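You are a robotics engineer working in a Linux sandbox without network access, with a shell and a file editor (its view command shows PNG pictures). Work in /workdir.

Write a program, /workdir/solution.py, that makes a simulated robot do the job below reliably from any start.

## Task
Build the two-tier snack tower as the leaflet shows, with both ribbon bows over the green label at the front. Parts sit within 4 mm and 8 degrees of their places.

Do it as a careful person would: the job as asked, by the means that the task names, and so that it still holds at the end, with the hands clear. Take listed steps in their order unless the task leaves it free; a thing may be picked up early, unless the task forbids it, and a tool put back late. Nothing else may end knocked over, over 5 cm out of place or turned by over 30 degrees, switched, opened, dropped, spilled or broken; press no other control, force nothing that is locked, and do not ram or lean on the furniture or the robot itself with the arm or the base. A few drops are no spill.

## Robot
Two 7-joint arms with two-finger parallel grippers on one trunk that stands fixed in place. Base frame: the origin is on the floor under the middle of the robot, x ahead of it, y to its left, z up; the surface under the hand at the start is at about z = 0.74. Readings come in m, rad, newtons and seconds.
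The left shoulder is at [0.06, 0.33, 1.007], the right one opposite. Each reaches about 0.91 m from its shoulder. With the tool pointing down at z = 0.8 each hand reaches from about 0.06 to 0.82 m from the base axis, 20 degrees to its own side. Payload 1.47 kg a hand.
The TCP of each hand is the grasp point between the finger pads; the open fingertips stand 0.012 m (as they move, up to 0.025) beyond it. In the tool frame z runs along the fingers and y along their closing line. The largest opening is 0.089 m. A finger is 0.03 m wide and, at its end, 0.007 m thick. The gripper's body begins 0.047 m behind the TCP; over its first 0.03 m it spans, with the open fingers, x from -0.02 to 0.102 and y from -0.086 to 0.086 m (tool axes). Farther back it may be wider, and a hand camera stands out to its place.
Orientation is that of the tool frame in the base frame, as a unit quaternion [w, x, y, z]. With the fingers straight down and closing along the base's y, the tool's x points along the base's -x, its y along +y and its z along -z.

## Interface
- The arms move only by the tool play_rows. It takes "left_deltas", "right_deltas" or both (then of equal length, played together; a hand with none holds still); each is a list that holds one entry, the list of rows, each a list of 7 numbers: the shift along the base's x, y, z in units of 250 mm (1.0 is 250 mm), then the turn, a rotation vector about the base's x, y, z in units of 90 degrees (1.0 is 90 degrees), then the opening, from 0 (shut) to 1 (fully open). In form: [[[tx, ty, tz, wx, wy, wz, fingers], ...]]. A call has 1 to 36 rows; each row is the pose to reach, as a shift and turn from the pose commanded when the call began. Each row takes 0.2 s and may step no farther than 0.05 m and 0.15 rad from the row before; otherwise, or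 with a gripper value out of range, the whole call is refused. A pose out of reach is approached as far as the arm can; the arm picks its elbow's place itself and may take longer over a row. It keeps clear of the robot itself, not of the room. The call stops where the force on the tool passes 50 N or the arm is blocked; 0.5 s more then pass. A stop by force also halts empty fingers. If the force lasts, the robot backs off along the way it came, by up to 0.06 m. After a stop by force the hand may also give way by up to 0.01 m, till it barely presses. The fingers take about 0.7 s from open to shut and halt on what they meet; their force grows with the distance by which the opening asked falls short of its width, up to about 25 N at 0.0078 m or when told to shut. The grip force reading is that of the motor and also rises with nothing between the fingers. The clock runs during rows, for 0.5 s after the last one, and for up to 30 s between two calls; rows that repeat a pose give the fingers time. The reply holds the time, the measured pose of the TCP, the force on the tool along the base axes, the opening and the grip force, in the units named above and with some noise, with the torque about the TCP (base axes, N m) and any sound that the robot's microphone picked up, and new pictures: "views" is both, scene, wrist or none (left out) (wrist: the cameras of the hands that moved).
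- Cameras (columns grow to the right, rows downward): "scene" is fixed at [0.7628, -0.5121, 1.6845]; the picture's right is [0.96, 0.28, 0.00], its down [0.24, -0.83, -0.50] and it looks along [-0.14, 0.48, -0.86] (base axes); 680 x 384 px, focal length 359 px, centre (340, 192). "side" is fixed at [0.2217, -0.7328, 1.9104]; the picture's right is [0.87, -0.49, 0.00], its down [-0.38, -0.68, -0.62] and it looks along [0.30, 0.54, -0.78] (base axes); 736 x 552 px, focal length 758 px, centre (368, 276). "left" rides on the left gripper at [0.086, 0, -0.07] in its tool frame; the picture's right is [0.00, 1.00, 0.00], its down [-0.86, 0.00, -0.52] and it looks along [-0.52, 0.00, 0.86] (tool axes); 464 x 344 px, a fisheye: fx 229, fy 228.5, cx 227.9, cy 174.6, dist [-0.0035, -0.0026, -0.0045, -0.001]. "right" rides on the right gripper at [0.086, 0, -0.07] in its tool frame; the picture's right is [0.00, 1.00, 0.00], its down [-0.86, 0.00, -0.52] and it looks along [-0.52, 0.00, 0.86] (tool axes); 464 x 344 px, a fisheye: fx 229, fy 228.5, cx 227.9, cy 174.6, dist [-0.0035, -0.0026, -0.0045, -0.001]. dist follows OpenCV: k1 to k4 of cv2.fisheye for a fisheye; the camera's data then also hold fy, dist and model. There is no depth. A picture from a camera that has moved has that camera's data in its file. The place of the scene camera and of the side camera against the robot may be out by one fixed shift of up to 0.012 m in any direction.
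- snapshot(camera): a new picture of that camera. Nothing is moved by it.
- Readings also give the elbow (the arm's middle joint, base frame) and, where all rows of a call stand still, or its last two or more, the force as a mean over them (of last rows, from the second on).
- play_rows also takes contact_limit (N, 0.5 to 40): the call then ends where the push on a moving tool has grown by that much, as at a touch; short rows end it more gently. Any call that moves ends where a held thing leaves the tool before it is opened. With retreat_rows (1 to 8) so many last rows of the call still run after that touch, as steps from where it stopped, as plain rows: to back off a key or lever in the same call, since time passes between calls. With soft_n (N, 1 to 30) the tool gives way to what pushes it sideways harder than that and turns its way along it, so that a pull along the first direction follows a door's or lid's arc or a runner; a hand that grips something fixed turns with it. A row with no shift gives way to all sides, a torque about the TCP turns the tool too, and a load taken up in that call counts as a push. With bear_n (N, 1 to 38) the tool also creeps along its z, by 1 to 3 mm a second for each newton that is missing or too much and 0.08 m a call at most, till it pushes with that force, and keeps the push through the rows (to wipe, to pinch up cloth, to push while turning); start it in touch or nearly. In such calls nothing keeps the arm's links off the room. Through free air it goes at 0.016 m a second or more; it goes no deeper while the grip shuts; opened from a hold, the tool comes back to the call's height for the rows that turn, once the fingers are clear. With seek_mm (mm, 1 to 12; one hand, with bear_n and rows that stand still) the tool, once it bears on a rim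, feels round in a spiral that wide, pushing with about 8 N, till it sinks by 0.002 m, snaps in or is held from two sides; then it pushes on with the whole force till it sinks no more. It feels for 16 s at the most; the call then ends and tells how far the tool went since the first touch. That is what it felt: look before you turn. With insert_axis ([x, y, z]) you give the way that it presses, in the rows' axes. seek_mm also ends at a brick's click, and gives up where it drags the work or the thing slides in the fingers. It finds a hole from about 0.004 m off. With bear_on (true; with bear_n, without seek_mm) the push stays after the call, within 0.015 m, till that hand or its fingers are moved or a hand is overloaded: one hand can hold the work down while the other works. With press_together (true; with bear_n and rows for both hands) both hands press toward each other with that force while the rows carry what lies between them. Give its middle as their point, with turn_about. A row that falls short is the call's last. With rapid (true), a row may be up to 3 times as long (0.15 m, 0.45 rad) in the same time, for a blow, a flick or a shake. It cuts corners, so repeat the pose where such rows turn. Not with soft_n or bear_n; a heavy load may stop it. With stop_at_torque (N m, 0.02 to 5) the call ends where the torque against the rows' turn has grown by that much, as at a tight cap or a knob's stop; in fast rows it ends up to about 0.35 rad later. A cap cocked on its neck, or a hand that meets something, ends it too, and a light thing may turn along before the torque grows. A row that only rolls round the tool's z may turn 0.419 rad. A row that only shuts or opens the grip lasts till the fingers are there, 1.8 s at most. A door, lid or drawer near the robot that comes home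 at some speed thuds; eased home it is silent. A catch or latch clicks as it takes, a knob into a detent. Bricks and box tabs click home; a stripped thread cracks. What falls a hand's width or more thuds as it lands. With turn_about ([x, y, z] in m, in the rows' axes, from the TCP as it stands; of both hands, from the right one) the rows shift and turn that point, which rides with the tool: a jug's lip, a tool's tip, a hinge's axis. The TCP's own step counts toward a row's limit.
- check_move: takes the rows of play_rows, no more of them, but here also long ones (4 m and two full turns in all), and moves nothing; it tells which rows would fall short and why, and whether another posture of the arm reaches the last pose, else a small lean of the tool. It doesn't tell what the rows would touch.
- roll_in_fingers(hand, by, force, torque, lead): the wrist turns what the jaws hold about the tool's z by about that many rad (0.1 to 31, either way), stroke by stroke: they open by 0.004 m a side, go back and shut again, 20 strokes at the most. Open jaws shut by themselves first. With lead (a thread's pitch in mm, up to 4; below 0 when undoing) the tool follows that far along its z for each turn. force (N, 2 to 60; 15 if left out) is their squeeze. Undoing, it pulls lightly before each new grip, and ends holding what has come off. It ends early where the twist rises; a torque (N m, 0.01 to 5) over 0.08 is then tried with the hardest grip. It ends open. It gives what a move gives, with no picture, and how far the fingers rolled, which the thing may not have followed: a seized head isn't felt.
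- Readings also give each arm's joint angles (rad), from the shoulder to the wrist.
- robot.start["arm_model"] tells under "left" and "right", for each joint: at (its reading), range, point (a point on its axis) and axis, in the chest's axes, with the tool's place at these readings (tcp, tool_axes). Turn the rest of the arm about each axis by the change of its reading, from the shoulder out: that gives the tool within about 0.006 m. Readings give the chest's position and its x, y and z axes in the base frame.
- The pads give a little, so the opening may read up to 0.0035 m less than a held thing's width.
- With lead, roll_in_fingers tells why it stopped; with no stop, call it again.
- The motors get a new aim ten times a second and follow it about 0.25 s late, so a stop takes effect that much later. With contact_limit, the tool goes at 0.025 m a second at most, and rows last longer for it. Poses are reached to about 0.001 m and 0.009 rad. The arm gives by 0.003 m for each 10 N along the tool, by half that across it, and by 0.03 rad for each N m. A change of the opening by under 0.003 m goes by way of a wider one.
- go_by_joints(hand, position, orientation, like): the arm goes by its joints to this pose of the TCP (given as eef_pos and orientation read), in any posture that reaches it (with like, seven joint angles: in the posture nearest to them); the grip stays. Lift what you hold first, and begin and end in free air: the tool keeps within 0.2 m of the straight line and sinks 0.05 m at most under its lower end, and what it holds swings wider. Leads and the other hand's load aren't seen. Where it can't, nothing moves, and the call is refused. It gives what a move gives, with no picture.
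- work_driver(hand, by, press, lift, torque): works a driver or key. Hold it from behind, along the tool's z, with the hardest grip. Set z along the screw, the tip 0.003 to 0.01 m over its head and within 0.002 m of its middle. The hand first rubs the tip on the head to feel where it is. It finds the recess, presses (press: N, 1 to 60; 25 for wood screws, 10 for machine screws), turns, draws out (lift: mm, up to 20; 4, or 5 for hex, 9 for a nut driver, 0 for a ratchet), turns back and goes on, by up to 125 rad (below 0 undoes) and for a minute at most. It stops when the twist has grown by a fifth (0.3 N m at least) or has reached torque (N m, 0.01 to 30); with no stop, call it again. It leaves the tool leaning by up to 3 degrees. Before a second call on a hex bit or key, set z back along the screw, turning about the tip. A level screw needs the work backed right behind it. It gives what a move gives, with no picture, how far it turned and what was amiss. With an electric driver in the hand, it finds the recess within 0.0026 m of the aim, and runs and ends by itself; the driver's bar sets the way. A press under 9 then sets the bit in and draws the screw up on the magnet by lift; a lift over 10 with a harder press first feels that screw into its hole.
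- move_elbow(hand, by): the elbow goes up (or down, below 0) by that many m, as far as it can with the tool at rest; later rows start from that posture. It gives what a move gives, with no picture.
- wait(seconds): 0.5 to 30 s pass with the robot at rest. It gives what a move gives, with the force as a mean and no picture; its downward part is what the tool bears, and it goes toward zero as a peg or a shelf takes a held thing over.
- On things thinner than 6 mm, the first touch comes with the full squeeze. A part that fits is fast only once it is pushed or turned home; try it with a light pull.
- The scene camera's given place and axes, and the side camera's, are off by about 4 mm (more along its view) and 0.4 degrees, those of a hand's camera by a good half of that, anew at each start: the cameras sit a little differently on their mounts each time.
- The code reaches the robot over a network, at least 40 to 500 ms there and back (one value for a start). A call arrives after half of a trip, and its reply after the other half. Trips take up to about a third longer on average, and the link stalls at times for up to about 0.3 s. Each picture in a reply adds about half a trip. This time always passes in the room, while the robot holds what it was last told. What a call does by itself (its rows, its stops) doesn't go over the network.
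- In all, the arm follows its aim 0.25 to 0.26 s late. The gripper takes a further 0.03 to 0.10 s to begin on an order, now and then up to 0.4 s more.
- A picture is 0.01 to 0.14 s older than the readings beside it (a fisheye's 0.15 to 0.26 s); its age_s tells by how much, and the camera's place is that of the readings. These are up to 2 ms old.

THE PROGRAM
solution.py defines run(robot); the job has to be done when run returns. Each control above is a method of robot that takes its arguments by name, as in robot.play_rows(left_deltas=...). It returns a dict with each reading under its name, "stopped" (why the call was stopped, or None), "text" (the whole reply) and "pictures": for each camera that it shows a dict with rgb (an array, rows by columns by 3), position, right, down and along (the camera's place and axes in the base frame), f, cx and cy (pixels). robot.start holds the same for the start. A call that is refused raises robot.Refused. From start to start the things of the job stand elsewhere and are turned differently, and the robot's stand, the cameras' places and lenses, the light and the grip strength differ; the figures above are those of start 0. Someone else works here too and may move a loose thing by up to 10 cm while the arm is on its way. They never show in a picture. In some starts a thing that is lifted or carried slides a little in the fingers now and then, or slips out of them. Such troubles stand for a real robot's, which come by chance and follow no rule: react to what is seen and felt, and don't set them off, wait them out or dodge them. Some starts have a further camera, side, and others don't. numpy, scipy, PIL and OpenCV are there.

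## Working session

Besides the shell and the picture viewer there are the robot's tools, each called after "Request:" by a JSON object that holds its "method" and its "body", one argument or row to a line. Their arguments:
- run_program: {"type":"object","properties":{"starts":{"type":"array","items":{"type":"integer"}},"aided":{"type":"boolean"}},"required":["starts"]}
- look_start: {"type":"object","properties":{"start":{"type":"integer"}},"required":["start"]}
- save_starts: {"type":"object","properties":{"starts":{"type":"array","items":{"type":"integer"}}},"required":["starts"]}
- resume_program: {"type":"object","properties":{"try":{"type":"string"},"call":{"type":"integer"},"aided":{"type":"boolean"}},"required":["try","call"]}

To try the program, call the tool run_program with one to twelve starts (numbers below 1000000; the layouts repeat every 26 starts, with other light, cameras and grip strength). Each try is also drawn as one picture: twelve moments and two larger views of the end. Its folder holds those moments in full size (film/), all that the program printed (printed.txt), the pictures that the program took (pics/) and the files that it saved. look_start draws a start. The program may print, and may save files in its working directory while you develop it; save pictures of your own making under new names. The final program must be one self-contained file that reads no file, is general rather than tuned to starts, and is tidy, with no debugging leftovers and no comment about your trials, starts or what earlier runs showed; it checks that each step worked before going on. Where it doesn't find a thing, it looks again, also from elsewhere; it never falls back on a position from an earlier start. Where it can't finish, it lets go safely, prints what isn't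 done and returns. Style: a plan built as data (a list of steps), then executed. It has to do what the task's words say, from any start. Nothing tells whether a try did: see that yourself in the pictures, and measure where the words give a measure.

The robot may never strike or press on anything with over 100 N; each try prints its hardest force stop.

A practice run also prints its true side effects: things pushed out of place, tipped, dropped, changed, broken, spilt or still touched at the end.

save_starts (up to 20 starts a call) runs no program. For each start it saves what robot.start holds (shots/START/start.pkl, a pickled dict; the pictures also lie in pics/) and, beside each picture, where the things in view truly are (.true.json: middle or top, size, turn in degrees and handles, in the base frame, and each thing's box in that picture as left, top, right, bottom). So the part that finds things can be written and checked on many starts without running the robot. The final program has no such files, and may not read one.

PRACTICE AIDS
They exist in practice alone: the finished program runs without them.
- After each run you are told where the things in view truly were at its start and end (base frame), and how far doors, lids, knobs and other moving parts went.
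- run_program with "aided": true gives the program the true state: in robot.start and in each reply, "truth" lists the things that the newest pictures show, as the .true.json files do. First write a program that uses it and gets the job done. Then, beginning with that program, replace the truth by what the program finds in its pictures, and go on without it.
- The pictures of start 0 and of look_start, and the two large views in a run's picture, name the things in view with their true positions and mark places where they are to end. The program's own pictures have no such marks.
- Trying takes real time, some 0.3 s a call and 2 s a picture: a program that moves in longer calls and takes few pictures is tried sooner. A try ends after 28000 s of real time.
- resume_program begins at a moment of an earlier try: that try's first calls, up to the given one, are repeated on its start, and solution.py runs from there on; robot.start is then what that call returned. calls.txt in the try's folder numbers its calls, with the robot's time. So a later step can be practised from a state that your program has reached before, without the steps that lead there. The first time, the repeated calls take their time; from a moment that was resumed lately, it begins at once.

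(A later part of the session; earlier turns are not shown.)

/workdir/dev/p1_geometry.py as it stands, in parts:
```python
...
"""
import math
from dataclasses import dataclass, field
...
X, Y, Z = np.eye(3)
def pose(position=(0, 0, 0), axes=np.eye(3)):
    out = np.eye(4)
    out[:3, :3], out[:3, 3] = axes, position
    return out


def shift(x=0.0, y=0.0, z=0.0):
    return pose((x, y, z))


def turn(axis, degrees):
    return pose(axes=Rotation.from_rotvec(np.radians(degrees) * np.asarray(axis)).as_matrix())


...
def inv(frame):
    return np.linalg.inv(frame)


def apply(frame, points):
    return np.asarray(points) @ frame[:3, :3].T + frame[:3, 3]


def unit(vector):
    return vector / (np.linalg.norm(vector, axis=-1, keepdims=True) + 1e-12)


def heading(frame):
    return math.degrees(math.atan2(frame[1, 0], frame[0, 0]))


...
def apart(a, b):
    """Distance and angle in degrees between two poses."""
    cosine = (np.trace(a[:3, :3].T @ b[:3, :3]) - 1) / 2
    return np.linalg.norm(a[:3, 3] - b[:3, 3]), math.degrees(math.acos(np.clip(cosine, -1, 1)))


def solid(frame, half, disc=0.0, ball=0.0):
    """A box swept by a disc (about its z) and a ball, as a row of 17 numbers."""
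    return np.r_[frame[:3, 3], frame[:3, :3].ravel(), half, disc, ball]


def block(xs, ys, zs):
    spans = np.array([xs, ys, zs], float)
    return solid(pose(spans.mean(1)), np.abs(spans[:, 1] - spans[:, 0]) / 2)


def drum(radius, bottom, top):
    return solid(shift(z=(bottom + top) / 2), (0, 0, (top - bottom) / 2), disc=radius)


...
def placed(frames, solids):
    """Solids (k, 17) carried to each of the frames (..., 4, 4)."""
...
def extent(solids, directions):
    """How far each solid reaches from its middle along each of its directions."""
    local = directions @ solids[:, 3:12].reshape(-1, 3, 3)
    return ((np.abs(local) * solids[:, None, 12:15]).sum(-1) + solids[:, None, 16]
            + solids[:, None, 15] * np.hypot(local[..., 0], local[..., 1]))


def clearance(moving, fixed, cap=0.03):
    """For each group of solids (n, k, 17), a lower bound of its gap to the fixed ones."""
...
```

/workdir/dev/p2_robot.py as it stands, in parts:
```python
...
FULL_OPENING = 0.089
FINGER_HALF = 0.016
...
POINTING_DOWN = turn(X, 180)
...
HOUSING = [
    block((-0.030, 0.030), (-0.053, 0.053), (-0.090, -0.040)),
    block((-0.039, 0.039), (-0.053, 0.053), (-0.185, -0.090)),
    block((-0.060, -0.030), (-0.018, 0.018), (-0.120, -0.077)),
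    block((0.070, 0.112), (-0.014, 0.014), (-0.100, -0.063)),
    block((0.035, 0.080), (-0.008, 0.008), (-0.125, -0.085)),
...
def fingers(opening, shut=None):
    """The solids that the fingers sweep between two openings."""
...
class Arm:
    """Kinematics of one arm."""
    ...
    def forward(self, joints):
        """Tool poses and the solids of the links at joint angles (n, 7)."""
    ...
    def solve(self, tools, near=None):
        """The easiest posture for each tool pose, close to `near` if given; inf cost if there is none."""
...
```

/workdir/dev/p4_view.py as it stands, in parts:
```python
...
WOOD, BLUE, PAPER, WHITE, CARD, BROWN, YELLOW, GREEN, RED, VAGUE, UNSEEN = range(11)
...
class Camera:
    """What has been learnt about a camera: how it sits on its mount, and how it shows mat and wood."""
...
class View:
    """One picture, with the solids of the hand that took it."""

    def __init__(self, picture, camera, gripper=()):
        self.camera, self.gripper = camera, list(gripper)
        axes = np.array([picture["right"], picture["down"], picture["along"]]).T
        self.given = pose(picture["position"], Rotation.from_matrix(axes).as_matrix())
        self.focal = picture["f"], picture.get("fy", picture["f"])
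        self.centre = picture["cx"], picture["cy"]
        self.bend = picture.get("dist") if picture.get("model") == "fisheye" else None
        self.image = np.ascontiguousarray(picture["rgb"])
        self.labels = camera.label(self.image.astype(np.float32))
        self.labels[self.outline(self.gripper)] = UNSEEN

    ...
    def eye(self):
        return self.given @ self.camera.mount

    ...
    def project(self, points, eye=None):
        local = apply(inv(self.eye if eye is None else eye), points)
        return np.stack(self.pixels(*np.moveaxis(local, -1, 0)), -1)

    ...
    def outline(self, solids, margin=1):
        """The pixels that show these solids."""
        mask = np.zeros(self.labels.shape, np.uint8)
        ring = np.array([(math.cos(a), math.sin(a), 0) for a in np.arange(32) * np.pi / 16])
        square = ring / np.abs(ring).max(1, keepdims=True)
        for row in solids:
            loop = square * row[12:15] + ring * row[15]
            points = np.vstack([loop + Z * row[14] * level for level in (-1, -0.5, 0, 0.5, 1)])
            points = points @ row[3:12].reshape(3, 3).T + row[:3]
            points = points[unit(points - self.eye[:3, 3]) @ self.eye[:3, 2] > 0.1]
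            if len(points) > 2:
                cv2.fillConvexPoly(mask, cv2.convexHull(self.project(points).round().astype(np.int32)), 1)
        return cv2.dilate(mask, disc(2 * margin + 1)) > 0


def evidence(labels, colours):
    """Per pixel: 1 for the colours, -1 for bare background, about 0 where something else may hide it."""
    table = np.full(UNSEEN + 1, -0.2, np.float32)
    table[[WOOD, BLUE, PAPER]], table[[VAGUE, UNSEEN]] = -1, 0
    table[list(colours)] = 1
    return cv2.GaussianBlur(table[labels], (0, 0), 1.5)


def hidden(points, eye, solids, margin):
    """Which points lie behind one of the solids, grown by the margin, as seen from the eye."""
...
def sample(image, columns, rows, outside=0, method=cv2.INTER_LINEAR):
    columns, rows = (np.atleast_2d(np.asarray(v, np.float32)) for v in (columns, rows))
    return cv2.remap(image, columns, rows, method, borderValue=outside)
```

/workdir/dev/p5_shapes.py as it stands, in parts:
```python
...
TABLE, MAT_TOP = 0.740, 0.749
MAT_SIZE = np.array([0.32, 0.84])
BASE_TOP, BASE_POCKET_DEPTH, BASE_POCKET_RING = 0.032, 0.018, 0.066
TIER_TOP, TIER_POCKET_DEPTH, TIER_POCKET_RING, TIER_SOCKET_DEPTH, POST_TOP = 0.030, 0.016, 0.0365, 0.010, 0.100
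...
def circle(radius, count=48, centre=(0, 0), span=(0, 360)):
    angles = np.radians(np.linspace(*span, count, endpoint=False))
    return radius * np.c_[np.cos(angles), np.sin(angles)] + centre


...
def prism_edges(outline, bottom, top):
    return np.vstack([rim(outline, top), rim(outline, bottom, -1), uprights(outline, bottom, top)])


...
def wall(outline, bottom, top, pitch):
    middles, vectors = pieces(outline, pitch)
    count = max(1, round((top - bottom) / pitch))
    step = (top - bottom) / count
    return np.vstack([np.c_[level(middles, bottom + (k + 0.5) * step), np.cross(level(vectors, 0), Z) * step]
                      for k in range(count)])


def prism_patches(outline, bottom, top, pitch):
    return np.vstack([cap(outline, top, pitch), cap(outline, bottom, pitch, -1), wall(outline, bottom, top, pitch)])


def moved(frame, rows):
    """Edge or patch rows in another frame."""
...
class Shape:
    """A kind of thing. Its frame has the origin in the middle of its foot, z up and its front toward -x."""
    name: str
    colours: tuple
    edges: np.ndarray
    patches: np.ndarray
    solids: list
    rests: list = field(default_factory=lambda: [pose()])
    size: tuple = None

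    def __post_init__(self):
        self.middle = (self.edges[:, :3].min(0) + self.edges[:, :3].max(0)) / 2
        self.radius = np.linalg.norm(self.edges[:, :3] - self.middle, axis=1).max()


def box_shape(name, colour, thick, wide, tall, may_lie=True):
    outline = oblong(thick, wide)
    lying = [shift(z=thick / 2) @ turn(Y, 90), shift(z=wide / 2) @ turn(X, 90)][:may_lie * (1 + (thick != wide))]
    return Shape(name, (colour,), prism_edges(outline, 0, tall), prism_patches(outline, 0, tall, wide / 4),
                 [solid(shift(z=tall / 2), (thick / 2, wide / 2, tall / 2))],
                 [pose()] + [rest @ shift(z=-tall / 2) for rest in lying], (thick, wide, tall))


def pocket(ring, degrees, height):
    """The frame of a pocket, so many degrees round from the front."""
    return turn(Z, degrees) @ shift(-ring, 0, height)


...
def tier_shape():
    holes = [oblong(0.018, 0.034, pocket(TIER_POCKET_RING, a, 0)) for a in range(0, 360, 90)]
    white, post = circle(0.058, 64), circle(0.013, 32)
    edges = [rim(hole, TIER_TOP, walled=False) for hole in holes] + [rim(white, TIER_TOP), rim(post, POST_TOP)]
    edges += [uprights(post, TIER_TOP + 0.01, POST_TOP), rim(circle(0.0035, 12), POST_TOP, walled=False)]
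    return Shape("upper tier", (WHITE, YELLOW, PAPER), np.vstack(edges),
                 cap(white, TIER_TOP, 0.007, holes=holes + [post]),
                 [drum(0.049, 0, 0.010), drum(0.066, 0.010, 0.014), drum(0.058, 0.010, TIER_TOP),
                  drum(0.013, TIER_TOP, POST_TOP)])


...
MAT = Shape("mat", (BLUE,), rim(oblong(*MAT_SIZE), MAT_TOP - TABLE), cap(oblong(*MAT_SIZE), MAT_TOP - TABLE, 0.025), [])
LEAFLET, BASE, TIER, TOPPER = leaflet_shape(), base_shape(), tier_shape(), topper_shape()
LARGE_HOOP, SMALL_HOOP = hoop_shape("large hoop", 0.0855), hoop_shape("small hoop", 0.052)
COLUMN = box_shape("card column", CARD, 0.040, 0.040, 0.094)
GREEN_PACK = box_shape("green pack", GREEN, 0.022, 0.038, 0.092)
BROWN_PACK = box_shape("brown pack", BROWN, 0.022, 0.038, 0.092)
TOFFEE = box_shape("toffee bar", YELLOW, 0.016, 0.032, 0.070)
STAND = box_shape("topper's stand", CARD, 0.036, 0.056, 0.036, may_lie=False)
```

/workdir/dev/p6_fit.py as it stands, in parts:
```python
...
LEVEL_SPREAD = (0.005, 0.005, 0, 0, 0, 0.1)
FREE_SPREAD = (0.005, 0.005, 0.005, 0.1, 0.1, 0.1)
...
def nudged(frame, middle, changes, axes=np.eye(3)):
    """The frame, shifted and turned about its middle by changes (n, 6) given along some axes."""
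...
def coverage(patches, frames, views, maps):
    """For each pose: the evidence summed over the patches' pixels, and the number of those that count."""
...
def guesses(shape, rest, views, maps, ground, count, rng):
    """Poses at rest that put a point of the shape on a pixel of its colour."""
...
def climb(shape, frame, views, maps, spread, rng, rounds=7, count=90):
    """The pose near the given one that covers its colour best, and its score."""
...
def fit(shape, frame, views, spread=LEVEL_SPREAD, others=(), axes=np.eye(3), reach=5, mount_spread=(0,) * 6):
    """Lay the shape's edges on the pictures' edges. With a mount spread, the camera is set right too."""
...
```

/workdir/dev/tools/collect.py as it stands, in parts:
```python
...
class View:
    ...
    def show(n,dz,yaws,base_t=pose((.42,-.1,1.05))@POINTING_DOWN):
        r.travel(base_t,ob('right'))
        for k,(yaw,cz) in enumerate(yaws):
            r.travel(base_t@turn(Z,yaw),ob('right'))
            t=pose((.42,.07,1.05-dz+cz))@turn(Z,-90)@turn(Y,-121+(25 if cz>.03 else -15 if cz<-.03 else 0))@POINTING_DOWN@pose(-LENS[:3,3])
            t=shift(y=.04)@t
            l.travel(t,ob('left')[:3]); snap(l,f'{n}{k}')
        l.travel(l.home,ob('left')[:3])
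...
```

```bash
cd /workdir/dev; df -h /workdir | tail -1; python3 - <<'E'
s=open('p5_shapes.py').read()
s=s.replace('''    size: tuple = None

    def __post''','''    size: tuple = None
    symmetries: list = field(default_factory=lambda: [pose()])

    def __post''')
s=s.replace('''    return Shape(name, (colour,), prism_edges(outline, 0, tall), prism_patches(outline, 0, tall, wide / 4),
                 [solid(shift(z=tall / 2), (thick / 2, wide / 2, tall / 2))],
                 [pose()] + [rest @ shift(z=-tall / 2) for rest in lying], (thick, wide, tall))''','''    ends = [pose(), shift(z=tall) @ turn(X, 180)][:1 + (thick == wide)]
    return Shape(name, (colour,), prism_edges(outline, 0, tall), prism_patches(outline, 0, tall, wide / 4),
                 [solid(shift(z=tall / 2), (thick / 2, wide / 2, tall / 2))],
                 [pose()] + [rest @ shift(z=-tall / 2) for rest in lying], (thick, wide, tall),
                 [end @ turn(Z, angle) for end in ends for angle in range(0, 360, 90 if thick == wide else 180)])''')
s=s.replace('''                  drum(0.013, TIER_TOP, POST_TOP)])''','''                  drum(0.013, TIER_TOP, POST_TOP)], symmetries=[turn(Z, angle) for angle in range(0, 360, 90)])''')
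s=s.replace('''LARGE_HOOP, SMALL_HOOP =''','''LABEL = wall(circle(0.0895, 6, span=(168, 196.8)), 0.015, 0.030, 0.004)
LARGE_HOOP, SMALL_HOOP =''')
s=s.replace('''LABEL = wall(circle(0.0895, 6, span=(168, 196.8)), 0.015, 0.030, 0.004)
''','''LABEL = np.array([np.r_[pocket(0.0895, angle, height)[:3, 3], -1.6e-5 * turn(Z, angle)[:3, 0]]
                  for angle in np.arange(-10, 11, 2.5) for height in (0.018, 0.022, 0.026)])
''')
s+='''BOXES, HOOPS = (COLUMN, GREEN_PACK, BROWN_PACK, TOFFEE), (LARGE_HOOP, SMALL_HOOP)


'''
s=s.replace('may_lie=False)\n\n\nBOXES','may_lie=False)\nBOXES')
open('p5_shapes.py','w').write(s)

s=open('p4_view.py').read()
s=s.replace('''            loop = square * row[12:15] + ring * row[15]
            points = np.vstack([loop + Z * row[14] * level for level in (-1, -0.5, 0, 0.5, 1)])''','''            loop = square * row[12:15] + ring * (row[15] + row[16])
            points = np.vstack([loop + Z * (row[14] + row[16]) * height for height in (-1, -0.5, 0, 0.5, 1)])''')
s=s.replace('''    """One picture, with the solids of the hand that took it."""

    def __init__(self, picture, camera, gripper=()):
        self.camera, self.gripper = camera, list(gripper)''','''    """One picture; the pixels that show the robot's own solids count as unseen."""

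    def __init__(self, picture, camera, robot=()):
        self.camera = camera''')
s=s.replace("self.labels[self.outline(self.gripper)] = UNSEEN","self.labels[self.outline(robot)] = UNSEEN")
open('p4_view.py','w').write(s)
s=open('p2_robot.py').read()
s=s.replace("block((-0.030, 0.030), (-0.053, 0.053), (-0.090, -0.040)),","block((-0.031, 0.031), (-0.053, 0.053), (-0.090, -0.045)),")
open('p2_robot.py','w').write(s)
E
mv p3_hand.py old_hand.txt; mv p4_view.py p3_view.py; mv p5_shapes.py p4_shapes.py; mv p6_fit.py p5_fit.py; mv p7_scene.py p6_scene.py
cat > p6_scene.py <<'E'
# ---------------------------------------------------------------- what stands where

STOCK = {BASE: 1, TIER: 1, LARGE_HOOP: 1, SMALL_HOOP: 1, GREEN_PACK: 4, BROWN_PACK: 4, TOFFEE: 4, TOPPER: 1, COLUMN: 1}
TABLE_SPAN = np.array([(-0.41, 0.365), (-0.76, 0.67)])


class Trouble(Exception):
    """A step went wrong in a way that a fresh look may put right."""


@dataclass(eq=False)
class Thing:
    """A thing on the table. Once it is in its place, `step` is the step that put it there."""
    shape: Shape
    frame: np.ndarray
    step: object = None

    @property
    def solids(self):
        return placed(self.frame, self.shape.solids)

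    @property
    def middle(self):
        return apply(self.frame, self.shape.middle)


def spun(frame, angles):
    return np.array([frame @ turn(Z, angle) for angle in angles])


def lettering(shape, frame, views):
    """Above zero where the lettered half of a pack's faces is the upper one in its frame."""
    thick, wide, tall = shape.size
    across, along = np.meshgrid(np.array([-0.36, -0.3, -0.24, 0.24, 0.3, 0.36]) * wide, np.linspace(0.04, 0.96, 46) * tall)
    vote = 0.0
    for view in views:
        sight = apply(inv(frame), view.eye[:3, 3]) - shape.middle
        face = np.dstack([np.full(across.shape, np.sign(sight[0]) * thick / 2), across, along])
        columns, rows = np.moveaxis(view.project(apply(frame, face)), -1, 0)
        shown = np.isin(sample(view.labels, columns, rows, UNSEEN, cv2.INTER_NEAREST), shape.colours)
        if shown.mean() > 0.9 and abs(unit(sight)[0]) > 0.3:
            red = np.log(sample(view.image, columns, rows)[..., 0] + 10.0).mean(1)
            ink = np.abs(red - ndimage.gaussian_filter1d(red, 3, mode="nearest"))
            vote += (ink[25:-2].sum() - ink[2:-25].sum()) * abs(sight[0]) / np.linalg.norm(sight) ** 3
    return vote


class Scene:
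    """The mat and the things on the table, as the pictures have shown them."""

    def __init__(self):
        self.mat = None
        self.things = []
        self.rng = np.random.default_rng(0)

    def all(self, *shapes):
        return [thing for thing in self.things if thing.shape in shapes]

    def one(self, shape):
        if not self.all(shape):
            raise Trouble(f"the {shape.name} is not in sight")
        return self.all(shape)[0]

    def loose(self, *shapes):
        return [thing for thing in self.all(*shapes) if thing.step is None]

    def missing(self):
        return [shape for shape, count in STOCK.items() if len(self.all(shape)) < count]

    def solids(self, *but):
        return np.vstack([np.zeros((0, 17))] + [thing.solids for thing in self.things if thing not in but])

    def room(self):
        """Table, mat and the two walls."""
        (near, far), (right, left) = TABLE_SPAN
        return placed(self.mat, [block((near, far), (right, left), (-0.1, 0)),
                                 block(*np.outer(MAT_SIZE / 2, (-1, 1)), (-0.05, MAT_TOP - TABLE)),
                                 block((far, far + 0.2), (-1, 1), (0, 1.5)), block((-1, 1), (left, left + 0.2), (0, 1.5))])

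    def inside_mat(self, points):
        """How far points lie inside the mat's edge."""
        return (MAT_SIZE / 2 - np.abs(apply(inv(self.mat), points)[..., :2])).min(-1)

    def ground(self, points):
        return np.where(self.inside_mat(points) > 0, MAT_TOP, TABLE)

    def on_table(self, points):
        local = apply(inv(self.mat), points)[..., :2]
        return ((local > TABLE_SPAN[:, 0]) & (local < TABLE_SPAN[:, 1])).all(-1)

    def riders(self, thing):
        """The seated things that this one bears, directly or not."""
        if thing.step is None and thing.shape is not BASE:
            return []
        direct = [other for other in self.things if other.step and other.step.host is thing.shape]
        return direct + [rider for other in direct for rider in self.riders(other)]

    def move(self, thing, frame):
        change = frame @ inv(thing.frame)
        for part in [thing] + self.riders(thing):
            part.frame = change @ part.frame

    def find_mat(self, views):
        maps = [evidence(view.labels, MAT.colours) for view in views]
        frames = np.array([shift(x, y, TABLE) for x in np.arange(0.35, 0.9, 0.02) for y in np.arange(-0.4, 0.4, 0.02)])
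        frame = frames[coverage(MAT.patches, frames, views, maps)[0].argmax()]
        self.mat = climb(MAT, frame, views, maps, (0.02, 0.02, 0, 0, 0, 0), self.rng)[0]

    def find_leaflet(self, views):
        starts = [self.mat @ shift(x, y) for x in (0.18, 0.21) for y in np.arange(-0.12, 0.13, 0.03)]
        best = max((fit(LEAFLET, start, views, (0.01, 0.01, 0, 0, 0, 0.03), reach=12) for start in starts),
                   key=lambda result: result.support)
        note("leaflet", (inv(self.mat) @ best.frame)[:3, 3], heading(best.frame), best.support)  #dbg
        self.things = [Thing(LEAFLET, best.frame)] + [thing for thing in self.things if thing.shape is not LEAFLET]

    def label_votes(self, frame, views):
        """The green seen on each of the base's four sides."""
        return coverage(LABEL, spun(frame, range(0, 360, 90)), views, self.maps(GREEN_PACK, views))[0]

    def maps(self, shape, views, but=()):
        """The evidence for a shape in each view, without that which other things account for."""
        rivals = self.solids(*but, *[thing for thing in self.things if not set(thing.shape.colours) & set(shape.colours)])
        out = [evidence(view.labels, shape.colours) for view in views]
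        return [np.where(view.outline(rivals, 2), np.minimum(weights, 0) * 0.3, weights) for view, weights in zip(views, out)]

    def at_rest(self, shape, frame):
        """The level pose on the table that the frame is close to, if there is one."""
        middle = apply(frame, shape.middle)
        for rest in shape.rests:
            up = rest[2, :3] * (np.sign(frame[2, :3] @ rest[2, :3]) if shape in BOXES else 1)
            slant = np.cross(frame[:3, :3] @ up, Z)
            height = self.ground(middle) + apply(rest, shape.middle)[2]
            if frame[2, :3] @ up > math.cos(math.radians(9)) and abs(middle[2] - height) < 0.0065:
                spin = unit(slant) * math.asin(np.linalg.norm(slant))
                return nudged(frame, shape.middle, np.r_[0, 0, height - middle[2], spin])[0]
        return None

    def refine(self, shape, frame, views, others):
        """Fit the edges: level on the table where that suits them, else freely."""
        free = fit(shape, frame, views, FREE_SPREAD, others)
        rest = self.at_rest(shape, frame)
        rest = self.at_rest(shape, free.frame) if rest is None else rest
        if rest is None or shape is TOPPER:
            return free
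        rested = fit(shape, rest, views, LEVEL_SPREAD, others)
        return rested if rested.support > 0.75 * free.support - 0.05 else free

    def starts(self, shape, views, maps):
        """Rough poses at which the shape covers pixels of its colour."""
        found, others = [], np.vstack([self.solids(*self.all(STAND)), self.room()[2:]])
        for rest in shape.rests:
            frames = guesses(shape, rest, views, maps, self.ground, 4000, self.rng)
            frames = frames[self.on_table(frames[:, :3, :3] @ shape.middle + frames[:, :3, 3])]
            frames = frames[np.argsort(-coverage(shape.patches, frames, views, maps)[0])[:60]]
            frames = frames[clearance(placed(frames, shape.solids), others) > -0.014]
            for _ in range(2):
                if len(frames):
                    found.append(climb(shape, frames[0], views, maps, (0.008, 0.008, 0, 0, 0, 0.5), self.rng))
                    frames = frames[np.abs(frames - frames[0]).max((1, 2)) > 0.3]
        found.sort(key=lambda pair: -pair[1])
        frames = [frame for frame, score in found if score > max(0.3 * found[0][1], 30)][:4]
        if not frames:
            return []
        if shape in HOOPS:
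            frames = spun(frames[0], range(0, 360, 3))
            return [frames[coverage(shape.patches, frames, views, maps)[0].argmax()]]
        if shape in (BASE, TIER):
            return spun(frames[0], range(0, 90, 10))
        tilted = frames[:2] + [frames[0] @ turn(Z, 180)] * (shape is TOPPER)
        spread = (0.006, 0.006, 0.008, 0.25, 0.25, 0.2)
        return frames + [climb(shape, frame, views, maps, spread, self.rng, 10)[0] for frame in tilted]

    def search(self, shape, views):
        """The pose of the surest further thing of this shape, or None."""
        maps, best, merit = self.maps(shape, views), None, 0
        for start in self.starts(shape, views, maps):
            result = self.refine(shape, start, views, self.solids())
            (score,), (area,) = coverage(shape.patches, result.frame, views, maps)
            if score > max(150, 0.45 * area) and result.support > 0.3:
                worth = score / area + result.support + 0.15 * math.log(score)
                if worth > merit:
                    best, merit = result.frame, worth
                    info = round(score), round(score / area, 2), round(result.support, 2)  #dbg
        if best is not None: note("search", shape.name, apply(best, shape.middle), *info)  #dbg
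        return best

    def complete(self, views):
        """Add the missing things that the views show."""
        for shape in self.missing():
            while shape in self.missing() and (frame := self.search(shape, views)) is not None:
                self.things.append(Thing(shape, frame))
                self.orient(self.things[-1], views)

    def orient(self, thing, views):
        """Settle a new thing's front or top, and the stand that an upright topper must be in."""
        if thing.shape is BASE:
            thing.frame = thing.frame @ turn(Z, 90 * self.label_votes(thing.frame, views).argmax())
        elif thing.shape is TOPPER and thing.frame[2, 2] > 0.9:
            foot = pose(np.r_[thing.frame[:2, 3], self.ground(thing.frame[:3, 3])]) @ turn(Z, heading(thing.frame))
            self.things = [other for other in self.things if other.shape is not STAND] + [Thing(STAND, foot)]
        elif thing.shape in BOXES[1:] and lettering(thing.shape, thing.frame, views) < (-1.5 if thing.frame[2, 2] > 0.9 else 0):
            note("flip", thing.shape.name, thing.middle, lettering(thing.shape, thing.frame, views))  #dbg
            thing.frame = thing.frame @ shift(z=thing.shape.size[2]) @ turn(X, 180)

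    def review(self, views, others):
        """The things that the views show not to be where they were."""
        gone = []
        for thing in self.all(*STOCK):
            right, wrong = presence(thing.shape, thing.frame, views, np.vstack([self.solids(thing), others]))
            if wrong > max(120, 0.7 * right):
                note("gone", thing.shape.name, thing.middle, round(right), round(wrong))  #dbg
                gone.append(thing)
        return gone


E
cat >> p5_fit.py <<'E'
def presence(shape, frame, views, others):
    """How many of the pixels that should show the shape have its colour, and how many have another."""
    patches, right, wrong = moved(frame, shape.patches), 0.0, 0.0
    for view in views:
        sight = view.eye[:3, 3] - patches[:, :3]
        sizes = (sight * patches[:, 3:]).sum(1) / np.linalg.norm(sight, axis=1) ** 3 * view.focal[0] ** 2
        chosen = (sizes > 0) & (unit(sight) @ view.eye[:3, 2] < -0.55)
        chosen[chosen] = ~hidden(patches[chosen, :3], view.eye[:3, 3], others, 0.002)
        if chosen.any():
            labels = sample(view.labels, *view.project(patches[chosen, :3]).T, UNSEEN, cv2.INTER_NEAREST)[0]
            own = np.isin(labels, shape.colours)
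            right += sizes[chosen] @ own
            wrong += sizes[chosen] @ (~own & (labels < VAGUE))
    return right, wrong


E
cat > p7_hand.py <<'E'
# ---------------------------------------------------------------- moving a hand

class Link:
    """The robot with its newest readings."""

    def __init__(self, robot):
        self.robot, self.state = robot, robot.start

    def call(self, control, **arguments):
        self.state = getattr(self.robot, control)(**arguments)
        return self.state


def between(start, end, parts):
    """The poses at these parts of the straight way from one pose to another."""
    spin = Rotation.from_matrix(end[:3, :3] @ start[:3, :3].T).as_rotvec()
    return [pose(start[:3, 3] + part * (end[:3, 3] - start[:3, 3]), Rotation.from_rotvec(part * spin).as_matrix() @ start[:3, :3])
            for part in parts]


def line(stops, step):
    """Poses at most a step apart along straight lines through the stops, without the first."""
    out = []
    for start, end in zip(stops, stops[1:]):
        distance, angle = apart(start, end)
        count = max(1, math.ceil(distance / step), math.ceil(angle / 7.5))
        out += between(start, end, np.arange(1, count + 1) / count)
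    return out


class Hand:
    """One arm with its gripper and camera. `held` is the thing in the fingers, with its pose in the tool's frame."""

    def __init__(self, link, side):
        self.link, self.side = link, side
        self.arm, self.camera = Arm(link.state, side), Camera()
        self.aim, self.opening, self.held = self.tool, FULL_OPENING, None
        self.home = pose(self.arm.shoulder + (0.21, 0, 0.02)) @ POINTING_DOWN
        self.parked = self.solids(self.arm.solve(self.home)[0])[0]

    def read(self, name):
        return np.array(self.link.state[f"{self.side}_{name}"])

    @property
    def tool(self):
        return pose(self.read("eef_pos"), Rotation.from_quat(np.roll(self.read("orientation"), -1)).as_matrix())

    @property
    def joints(self):
        return self.read("joint angles")

    @property
    def width(self):
        return float(self.read("gripper_width"))

    @property
    def load(self):
        return self.held.solids if self.held else np.zeros((0, 17))

    def solids(self, joints=None):
        """Links, gripper and load at joint angles (n, 7), or as they stand."""
        tools, links = self.arm.forward(self.joints[None] if joints is None else joints)
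        return np.concatenate([links, placed(tools, [*HOUSING, *fingers(self.width), *self.load])], 1)

    def check_hold(self):
        if self.held and self.width < 0.006:
            name, self.held = self.held.shape.name, None
            raise Trouble(f"the {name} slipped out of the fingers")

    def glide(self, *targets, opening=None, step=0.03, rest=0, **options):
        """Go along straight lines through the targets; tell whether the last one was reached."""
        self.opening = self.opening if opening is None else float(np.clip(opening, 0, FULL_OPENING))
        poses = line([self.aim, *(targets or [self.aim])], step)
        poses += poses[-1:] * rest
        for first in range(0, len(poses), 36):
            rows = [np.r_[(frame[:3, 3] - self.aim[:3, 3]) / 0.25,
                          Rotation.from_matrix(frame[:3, :3] @ self.aim[:3, :3].T).as_rotvec() / (np.pi / 2),
                          self.opening / FULL_OPENING].tolist() for frame in poses[first:first + 36]]
            reply = self.link.call("play_rows", **{f"{self.side}_deltas": [rows]}, **options)
            if not self.arrive(poses[first:first + 36][-1], reply):
                return False
        return True

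    def arrive(self, target, reply):
        reached = not reply["stopped"] and apart(self.tool, target)[0] < 0.007
        if not reached: note("short", self.side, (self.tool - target)[:3, 3], str(reply["stopped"])[:90], self.read("force"))  #dbg
        self.aim = target if reached else self.tool
        self.check_hold()
        return reached

    def swing(self, target, joints):
        """Go by the joints, in halves where the tool would bulge; tell whether the robot did so."""
        postures = np.linspace(self.joints, joints, 11)
        tools = self.arm.forward(postures)[0]
        path = tools[:, :3, 3]
        if (np.linalg.norm(path - np.linspace(path[0], path[-1], 11), axis=1).max() > 0.17
                or path[:, 2].min() < min(path[0, 2], path[-1, 2]) - 0.04):
            return self.swing(tools[5], postures[5]) and self.swing(target, joints)
        orientation = np.roll(Rotation.from_matrix(target[:3, :3]).as_quat(), 1)
        try:
            reply = self.link.call("go_by_joints", hand=self.side, position=target[:3, 3].tolist(),
                                   orientation=orientation.tolist(), like=joints.tolist())
        except self.link.robot.Refused:
            note("refused", __import__("sys").exc_info()[1])  #dbg
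            return False
        return self.arrive(target, reply)

    def way_is_clear(self, start, goal, obstacles):
        joints = np.linspace(start, goal, 3 + int(np.abs(goal - start).max() / 0.06))
        gaps = clearance(self.solids(joints), obstacles)
        return gaps.min() >= min(0.015, gaps[0] - 0.002, gaps[-1] - 0.002)

    def travel(self, target, joints, obstacles):
        """Go to a pose in free air, by way of raised poses where the direct way is not clear."""
        if np.abs(joints - self.joints).max() < 0.03 and apart(self.aim, target)[0] < 0.001:
            return
        here = self.aim
        drawn_in = [pose(unit(self.arm.shoulder - frame[:3, 3]) * [0.08, 0.08, 0] + 0.07 * Z) @ frame for frame in (here, target)]
        middle = pose(np.r_[(here[:2, 3] + target[:2, 3]) / 2 * [0.8, 1], max(here[2, 3], target[2, 3], 1.0) + 0.06])
        stops = [shift(z=0.06) @ here, drawn_in[0], shift(z=0.06) @ target, drawn_in[1],
                 middle @ POINTING_DOWN, shift(0.12, 0, 0.08) @ self.home, target]
        solved = [self.arm.solve(stops[:2], self.joints), self.arm.solve(stops[2:4], joints), self.arm.solve(stops[4:6])]
        usable = np.isfinite(np.concatenate([cost for _, cost in solved] + [[0, 0]]))
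        postures = np.vstack([posture for posture, _ in solved] + [joints, self.joints])
        routes = [[]] + [[a] for a in range(6)] + [[a, b] for a in (0, 1) for b in (2, 3, 4, 5)]
        routes += [[a, b] for a in (4, 5) for b in (2, 3)] + [[a, b, c] for a in (0, 1) for b in (4, 5) for c in (2, 3)]
        clear = functools.cache(lambda a, b: usable[a] and usable[b] and self.way_is_clear(postures[a], postures[b], obstacles))
        for route in routes:
            legs = list(zip([7] + route, route + [6]))
            if all(clear(*leg) for leg in legs):
                if all(self.swing(stops[end], postures[end]) for _, end in legs):
                    return
                if self.aim is not here:
                    break
        raise Trouble(f"the {self.side} arm found no free way")

    def look(self, *robot):
        """Stand still for a moment and take a picture; `robot` are further solids of the robot that it may show."""
        self.glide(views="wrist")
        gripper = placed(self.tool, HOUSING[:2] + fingers(self.width))
        return View(self.link.state["pictures"][self.side], self.camera, [*gripper, *robot])


E
sed -i 's/^import math$/import functools\nimport math/' p1_geometry.py
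cat > p8_planner.py <<'E'
# ---------------------------------------------------------------- choosing grips and routes

CRUISE = 0.868
RELEASE_GAP = 0.004


@dataclass(eq=False)
class Grip:
    """The tool's pose in a part's frame, the part's width there and the room left beside it."""
    frame: np.ndarray
    width: float
    cost: float = 0.0
    gap: float = 0.007

    @property
    def opening(self):
        return self.width + 2 * self.gap


def jaws(point, yaw, tilt, beyond):
    """A tool that closes along y turned by yaw, leans by tilt, and has its fingertips so far beyond the point."""
    return pose(point) @ turn(Z, yaw) @ turn(Y, -tilt) @ shift(z=0.0244 - beyond) @ POINTING_DOWN


def box_grips(shape):
    thick, wide, tall = shape.size
    out = []
    for yaw in range(0, 360, 90):
        width, depth = (thick, wide) if yaw % 180 else (wide, thick)
        for tilt in range(-90, 91, 15):
            sine, cosine = math.sin(math.radians(tilt)), math.cos(math.radians(tilt))
            overshoot = 0.010 * abs(sine) + FINGER_HALF * cosine - depth / 2 + 0.0035
            aside = math.copysign(max(overshoot, 0), -tilt) if abs(tilt) > 30 else 0
            for down, extra in ((0.011 + 0.008 * abs(sine), 0), (0.036, 0.6))[:1 + (abs(tilt) > 30)]:
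                frame = jaws(apply(turn(Z, yaw), (aside, 0, tall - down)), yaw, tilt, 0.010)
                for end in (pose(), shift(z=tall) @ turn(X, 180)):
                    out += [Grip(end @ frame, width, extra), Grip(end @ frame, width, extra + 1, 0.004)]
    return out


def hoop_grips(shape):
    bow = (-shape.size[0] / 2 - 0.0155, 0, 0.007)
    return [Grip(jaws(bow, 0, tilt, 0.0034), 0.058, abs(tilt - 15) / 15, 0.008) for tilt in (15, 25)]


GRIPS = {shape: box_grips(shape) for shape in BOXES} | {shape: hoop_grips(shape) for shape in HOOPS} | {
    BASE: [Grip(jaws(pocket(0.0375, side, BASE_TOP)[:3, 3], side + yaw, tilt, 0.012), 0.033, gap=0.006)
           for side in range(0, 360, 90) for yaw in (90, -90) for tilt in (0,)],
    TIER: [Grip(jaws((0, 0, POST_TOP - 0.020), yaw, tilt, 0.012), 0.026, gap=0.010)
           for yaw in range(0, 360, 15) for tilt in (0, 15, 30)],
    TOPPER: [Grip(jaws((0, 0, 0.017), -90, tilt, 0.012), 0.014, gap=0.009) for tilt in (0, -15, -30, 15)]
            + [Grip(jaws((0, 0, 0.0385), yaw, tilt, 0.010), 0.051, 2) for yaw in (0, 180) for tilt in (0, 15, 30, 45, -45)],
}


@dataclass
class Route:
    """A straight-line path of the tool, with the posture at its first stop."""
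    hand: Hand
    stops: list
    joints: np.ndarray
    cost: float


@dataclass
class Pick:
    thing: Thing
    grip: Grip
    route: Route
    lift: Route


def slant(tools):
    """The angle in degrees between the fingers and straight down."""
    return np.degrees(np.arccos(np.clip(-tools[..., 2, 2], -1, 1)))


def lowest(solids):
    return (solids[:, 2] - extent(solids, Z[None, None])[:, 0]).min()


def highest(solids):
    return (solids[:, 2] + extent(solids, Z[None, None])[:, 0]).max()


class Planner:
    """Finds grips, and paths on which the arm reaches and touches nothing."""

    def __init__(self, scene, hands):
        self.scene, self.hands = scene, hands

    def obstacles(self, hand, *but):
        return np.vstack([self.scene.room(), self.scene.solids(*but)] + [other.parked for other in self.hands if other is not hand])

    def rate(self, hand, tools, gripper, obstacles, near=None):
        """Postures and costs of tool poses; the cost is infinite where a pose is out of reach or too tight."""
        joints, cost = hand.arm.solve(tools, near)
        chosen = np.isfinite(cost)
        if chosen.any():
            links = hand.arm.forward(joints[chosen])[1]
            gaps = np.min([clearance(placed(tools[chosen], gripper), obstacles),
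                           clearance(placed(tools[chosen], HOUSING), obstacles) - 0.004,
                           clearance(links, obstacles) - 0.008], 0)
            cost[chosen] += np.where(gaps > 0.001, np.clip(1 - gaps / 0.012, 0, 1) ** 2 * 2, np.inf)
        return joints, cost

    def trace(self, hand, stops, gripper, obstacles, near=None):
        """The route through the stops, or None."""
        tools = np.array([stops[0], *line(stops, 0.015)])
        if near is None:
            (near,), _ = hand.arm.solve(tools[len(tools) // 2])
        joints, cost = self.rate(hand, tools, gripper, obstacles, near)
        if not np.isfinite(cost).all() or np.abs(np.diff(joints[:, 3:], axis=0)).max() > 0.6:
            return None
        return Route(hand, list(stops), joints[0], float(cost.max()))

    def raised(self, hand, tool, solids, height):
        """Poses that have the solids above a height: straight up, then drawn ever nearer to the shoulder."""
        rise = max(0.01, height - lowest(placed(tool, solids))) * Z
        inward = unit((hand.arm.shoulder - tool[:3, 3]) * [1, 1, 0])
        return [pose(rise + pull * inward) @ tool for pull in (0, 0.025, 0.06)]

    def headroom(self, point, *but):
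        """The height that is safely above the things round a point."""
        near = [thing for thing in self.scene.all(*STOCK) if thing not in but and np.linalg.norm((thing.middle - point)[:2]) < 0.13]
        return max([CRUISE] + [highest(thing.solids) + 0.012 for thing in near])

    def approach(self, hand, thing, grip, but=()):
        """The route from above to the grip."""
        tool = thing.frame @ grip.frame
        near, open_fingers = tool @ shift(z=-0.035), fingers(grip.opening, grip.width)
        for hover in self.raised(hand, near, open_fingers, self.headroom(thing.middle) + 0.005):
            route = self.trace(hand, [hover, near, tool], open_fingers, self.obstacles(hand, thing, *but))
            if route:
                return route
        return None

    def lift(self, hand, thing, grip, near, but=()):
        """The route that takes a gripped thing up, clear of the others."""
        tool, load = thing.frame @ grip.frame, placed(inv(grip.frame), thing.shape.solids)
        free = shift(z=0.034 if thing.shape is TOPPER else 0.012) @ tool
        obstacles = self.obstacles(hand, thing, *but)
        if thing.shape is BASE:
            return self.trace(hand, [tool, free], fingers(grip.width), obstacles, near)
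        for top in self.raised(hand, free, load, self.headroom(thing.middle, thing)):
            route = self.trace(hand, [tool, free, top], fingers(grip.width), obstacles, near)
            if route and clearance(placed(np.array(line([free, top], 0.01)), load), obstacles).min() > -0.002:
                return route
        return None

    def options(self, thing, but=()):
        """Costs, hands and grips with which the thing can be held where it is, the cheapest first."""
        grips = [grip for grip in GRIPS[thing.shape] if slant(thing.frame @ grip.frame) < 65]
        out = []
        for width, gap in {(grip.width, grip.gap) for grip in grips}:
            group = [grip for grip in grips if (grip.width, grip.gap) == (width, gap)]
            tools = thing.frame @ np.array([grip.frame for grip in group])
            for hand in self.hands:
                costs = self.rate(hand, tools, fingers(group[0].opening, width), self.obstacles(hand, thing, *but))[1]
                out += [(cost + grip.cost + (angle / 40) ** 2, hand, grip)
                        for cost, grip, angle in zip(costs, group, slant(tools)) if np.isfinite(cost)]
        return sorted(out, key=lambda option: option[0])

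    def pick(self, hand, thing, grip, but=()):
        route = self.approach(hand, thing, grip, but)
        lift = route and self.lift(hand, thing, grip, route.joints, but)
        return lift and Pick(thing, grip, route, lift)

    def delivery(self, hand, shape, held, width, goal, drop, but=(), steepest=36):
        """The route that lowers a held thing straight into a goal, with room to let go and leave."""
        tool, load = goal @ inv(held), placed(held, shape.solids)
        if slant(tool) > steepest:
            return None
        height = max(self.headroom(goal[:3, 3], *but), lowest(placed(goal, shape.solids)) + drop + 0.012)
        above, obstacles = self.raised(hand, tool, load, height)[0], self.obstacles(hand, *but)
        route = self.trace(hand, [above, tool], fingers(width), obstacles)
        opened = fingers(width + 2 * RELEASE_GAP, width)
        if not route or not self.trace(hand, [tool, tool @ shift(z=-0.035)], opened, obstacles, route.joints):
            return None
        loose = self.scene.solids(*but, *[thing for thing in self.scene.things if thing.step or thing.shape is BASE])
        if clearance(placed(np.array(line([above, tool], 0.02)), load), loose).min() < 0.001:
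            return None
        route.cost += (slant(tool) / 14) ** 2
        return route

    def installing(self, hand, held, width, step, but=()):
        """The best route to a step's place, and the symmetry of the part that it uses; or None."""
        goal = self.scene.one(step.host).frame @ step.offset
        routes = [(self.delivery(hand, step.shape, held @ symmetry, width, goal, step.depth, but), symmetry)
                  for symmetry in step.shape.symmetries]
        return min((pair for pair in routes if pair[0]), key=lambda pair: pair[0].cost, default=None)

    def spots(self, hand, shape, but=()):
        """Free and level places on the table, the handiest first."""
        grid = np.array([(x, y, 0) for x in np.arange(-0.29, 0.13, 0.035) for y in np.arange(-0.42, 0.56, 0.035)])
        points = apply(self.scene.mat, grid)
        points[:, 2] = self.scene.ground(points)
        footprint = 0.03 if shape in BOXES else shape.radius
        rooms = clearance(placed(np.array([pose(point) for point in points]), [drum(footprint, 0.004, 0.1)]), self.scene.solids(*but), 0.08)
        handy = np.array([0.4, 0.25 * hand.arm.shoulder[1]])
        costs = 4 * np.linalg.norm(points[:, :2] - handy, axis=1) + 25 * (0.08 - rooms)
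        usable = (rooms > 0.02) & (np.abs(self.scene.inside_mat(points)) > footprint + 0.005)
        return points[usable][np.argsort(costs[usable])]

    def staging(self, hand, shape, held, width, rest, accept, but=()):
        """The route that sets a held thing down on a free spot in a resting pose that is accepted; or None."""
        for spot in self.spots(hand, shape, but)[:30]:
            goals = spun(pose(spot), range(0, 360, 20)) @ rest
            tools = goals @ inv(held)
            if slant(tools[0]) > 65:
                return None
            costs = self.rate(hand, tools, fingers(width + 2 * RELEASE_GAP, width), self.obstacles(hand, *but))[1]
            for index in np.argsort(costs)[:3]:
                route = np.isfinite(costs[index]) and self.delivery(hand, shape, held, width, goals[index], 0, but, 65)
                if route and accept(Thing(shape, goals[index])):
                    return route
        return None

    def direct(self, things, step, but=()):
        """The cheapest pick from which a step's place can be reached without letting go; or None."""
        ways = functools.cache(lambda hand, grip: self.installing(hand, inv(grip.frame), grip.width, step, (*but, *things[:1] * (len(things) == 1))))
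        best, least = None, np.inf
        options = [(cost, thing, hand, grip) for thing in things for cost, hand, grip in self.options(thing, but)]
        for cost, thing, hand, grip in sorted(options, key=lambda option: option[0]):
            if cost < least and ways(hand, grip) and cost + ways(hand, grip)[0].cost < least:
                pick = self.pick(hand, thing, grip, but)
                if pick:
                    best, least = pick, cost + ways(hand, grip)[0].cost
        return best

    def setting_down(self, hand, shape, held, width, step, but=()):
        """The route to the most useful rest for a held thing: fit for the step, else upright, else lying."""
        def serves(thing):
            return self.direct([thing], step, but) is not None

        wishes = [(rest, serves) for rest in shape.symmetries[::4] if step and step.shape is shape]
        wishes += [(rest, self.options) for rest in shape.symmetries[::4]]
        wishes += [(rest @ symmetry, self.options) for rest in shape.rests[1:] for symmetry in shape.symmetries[:4]]
        for rank, (rest, accept) in enumerate(wishes):
            route = self.staging(hand, shape, held, width, rest, accept, but)
            if route:
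                route.cost += 10 * (rest[2, 2] ** 2 < 0.5)
                return route
        return None

    def indirect(self, things, step, but=()):
        """The cheapest pick after which the thing can be stood on a free spot; or None."""
        options = [(cost + (min(slant(symmetry @ grip.frame) for symmetry in thing.shape.symmetries) / 40) ** 2, thing, hand, grip)
                   for thing in things for cost, hand, grip in self.options(thing, but)]
        for _, thing, hand, grip in sorted(options, key=lambda option: option[0])[:40]:
            pick = self.pick(hand, thing, grip, but)
            if pick and self.setting_down(hand, thing.shape, inv(grip.frame), grip.width, step, (*but, thing)):
                return pick
        return None

    def next_pick(self, step):
        """What to take up next for a step: its part, or else a pack that is in the way."""
        wanted, packs = self.scene.loose(step.shape), self.scene.loose(*BOXES)
        base = self.scene.one(BASE).middle
        strays = [thing for thing in packs if np.linalg.norm((thing.middle - base)[:2]) < 0.11]
        if strays and (pick := self.indirect(strays, step)):
            return pick
        pick = self.direct(wanted, step) or (step.shape in BOXES and self.indirect(wanted, step))
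        if pick:
            return pick
        points = np.array([thing.middle for thing in wanted] + [base])
        packs.sort(key=lambda thing: np.linalg.norm(points - thing.middle, axis=1).min())
        for count in (1, 2, 3):
            for blockers in itertools.combinations([thing for thing in packs if thing not in wanted][:4], count):
                if self.direct(wanted, step, blockers) or (step.shape in BOXES and self.indirect(wanted, step, blockers)):
                    if pick := self.indirect(blockers, None):
                        return pick
        raise Trouble(f"no grip on the {step.shape.name} was found")


E
sed -i 's/^import functools$/import functools\nimport itertools/' p1_geometry.py
```

```text
/dev/vda        252G  1.7G   80G   3% /
```

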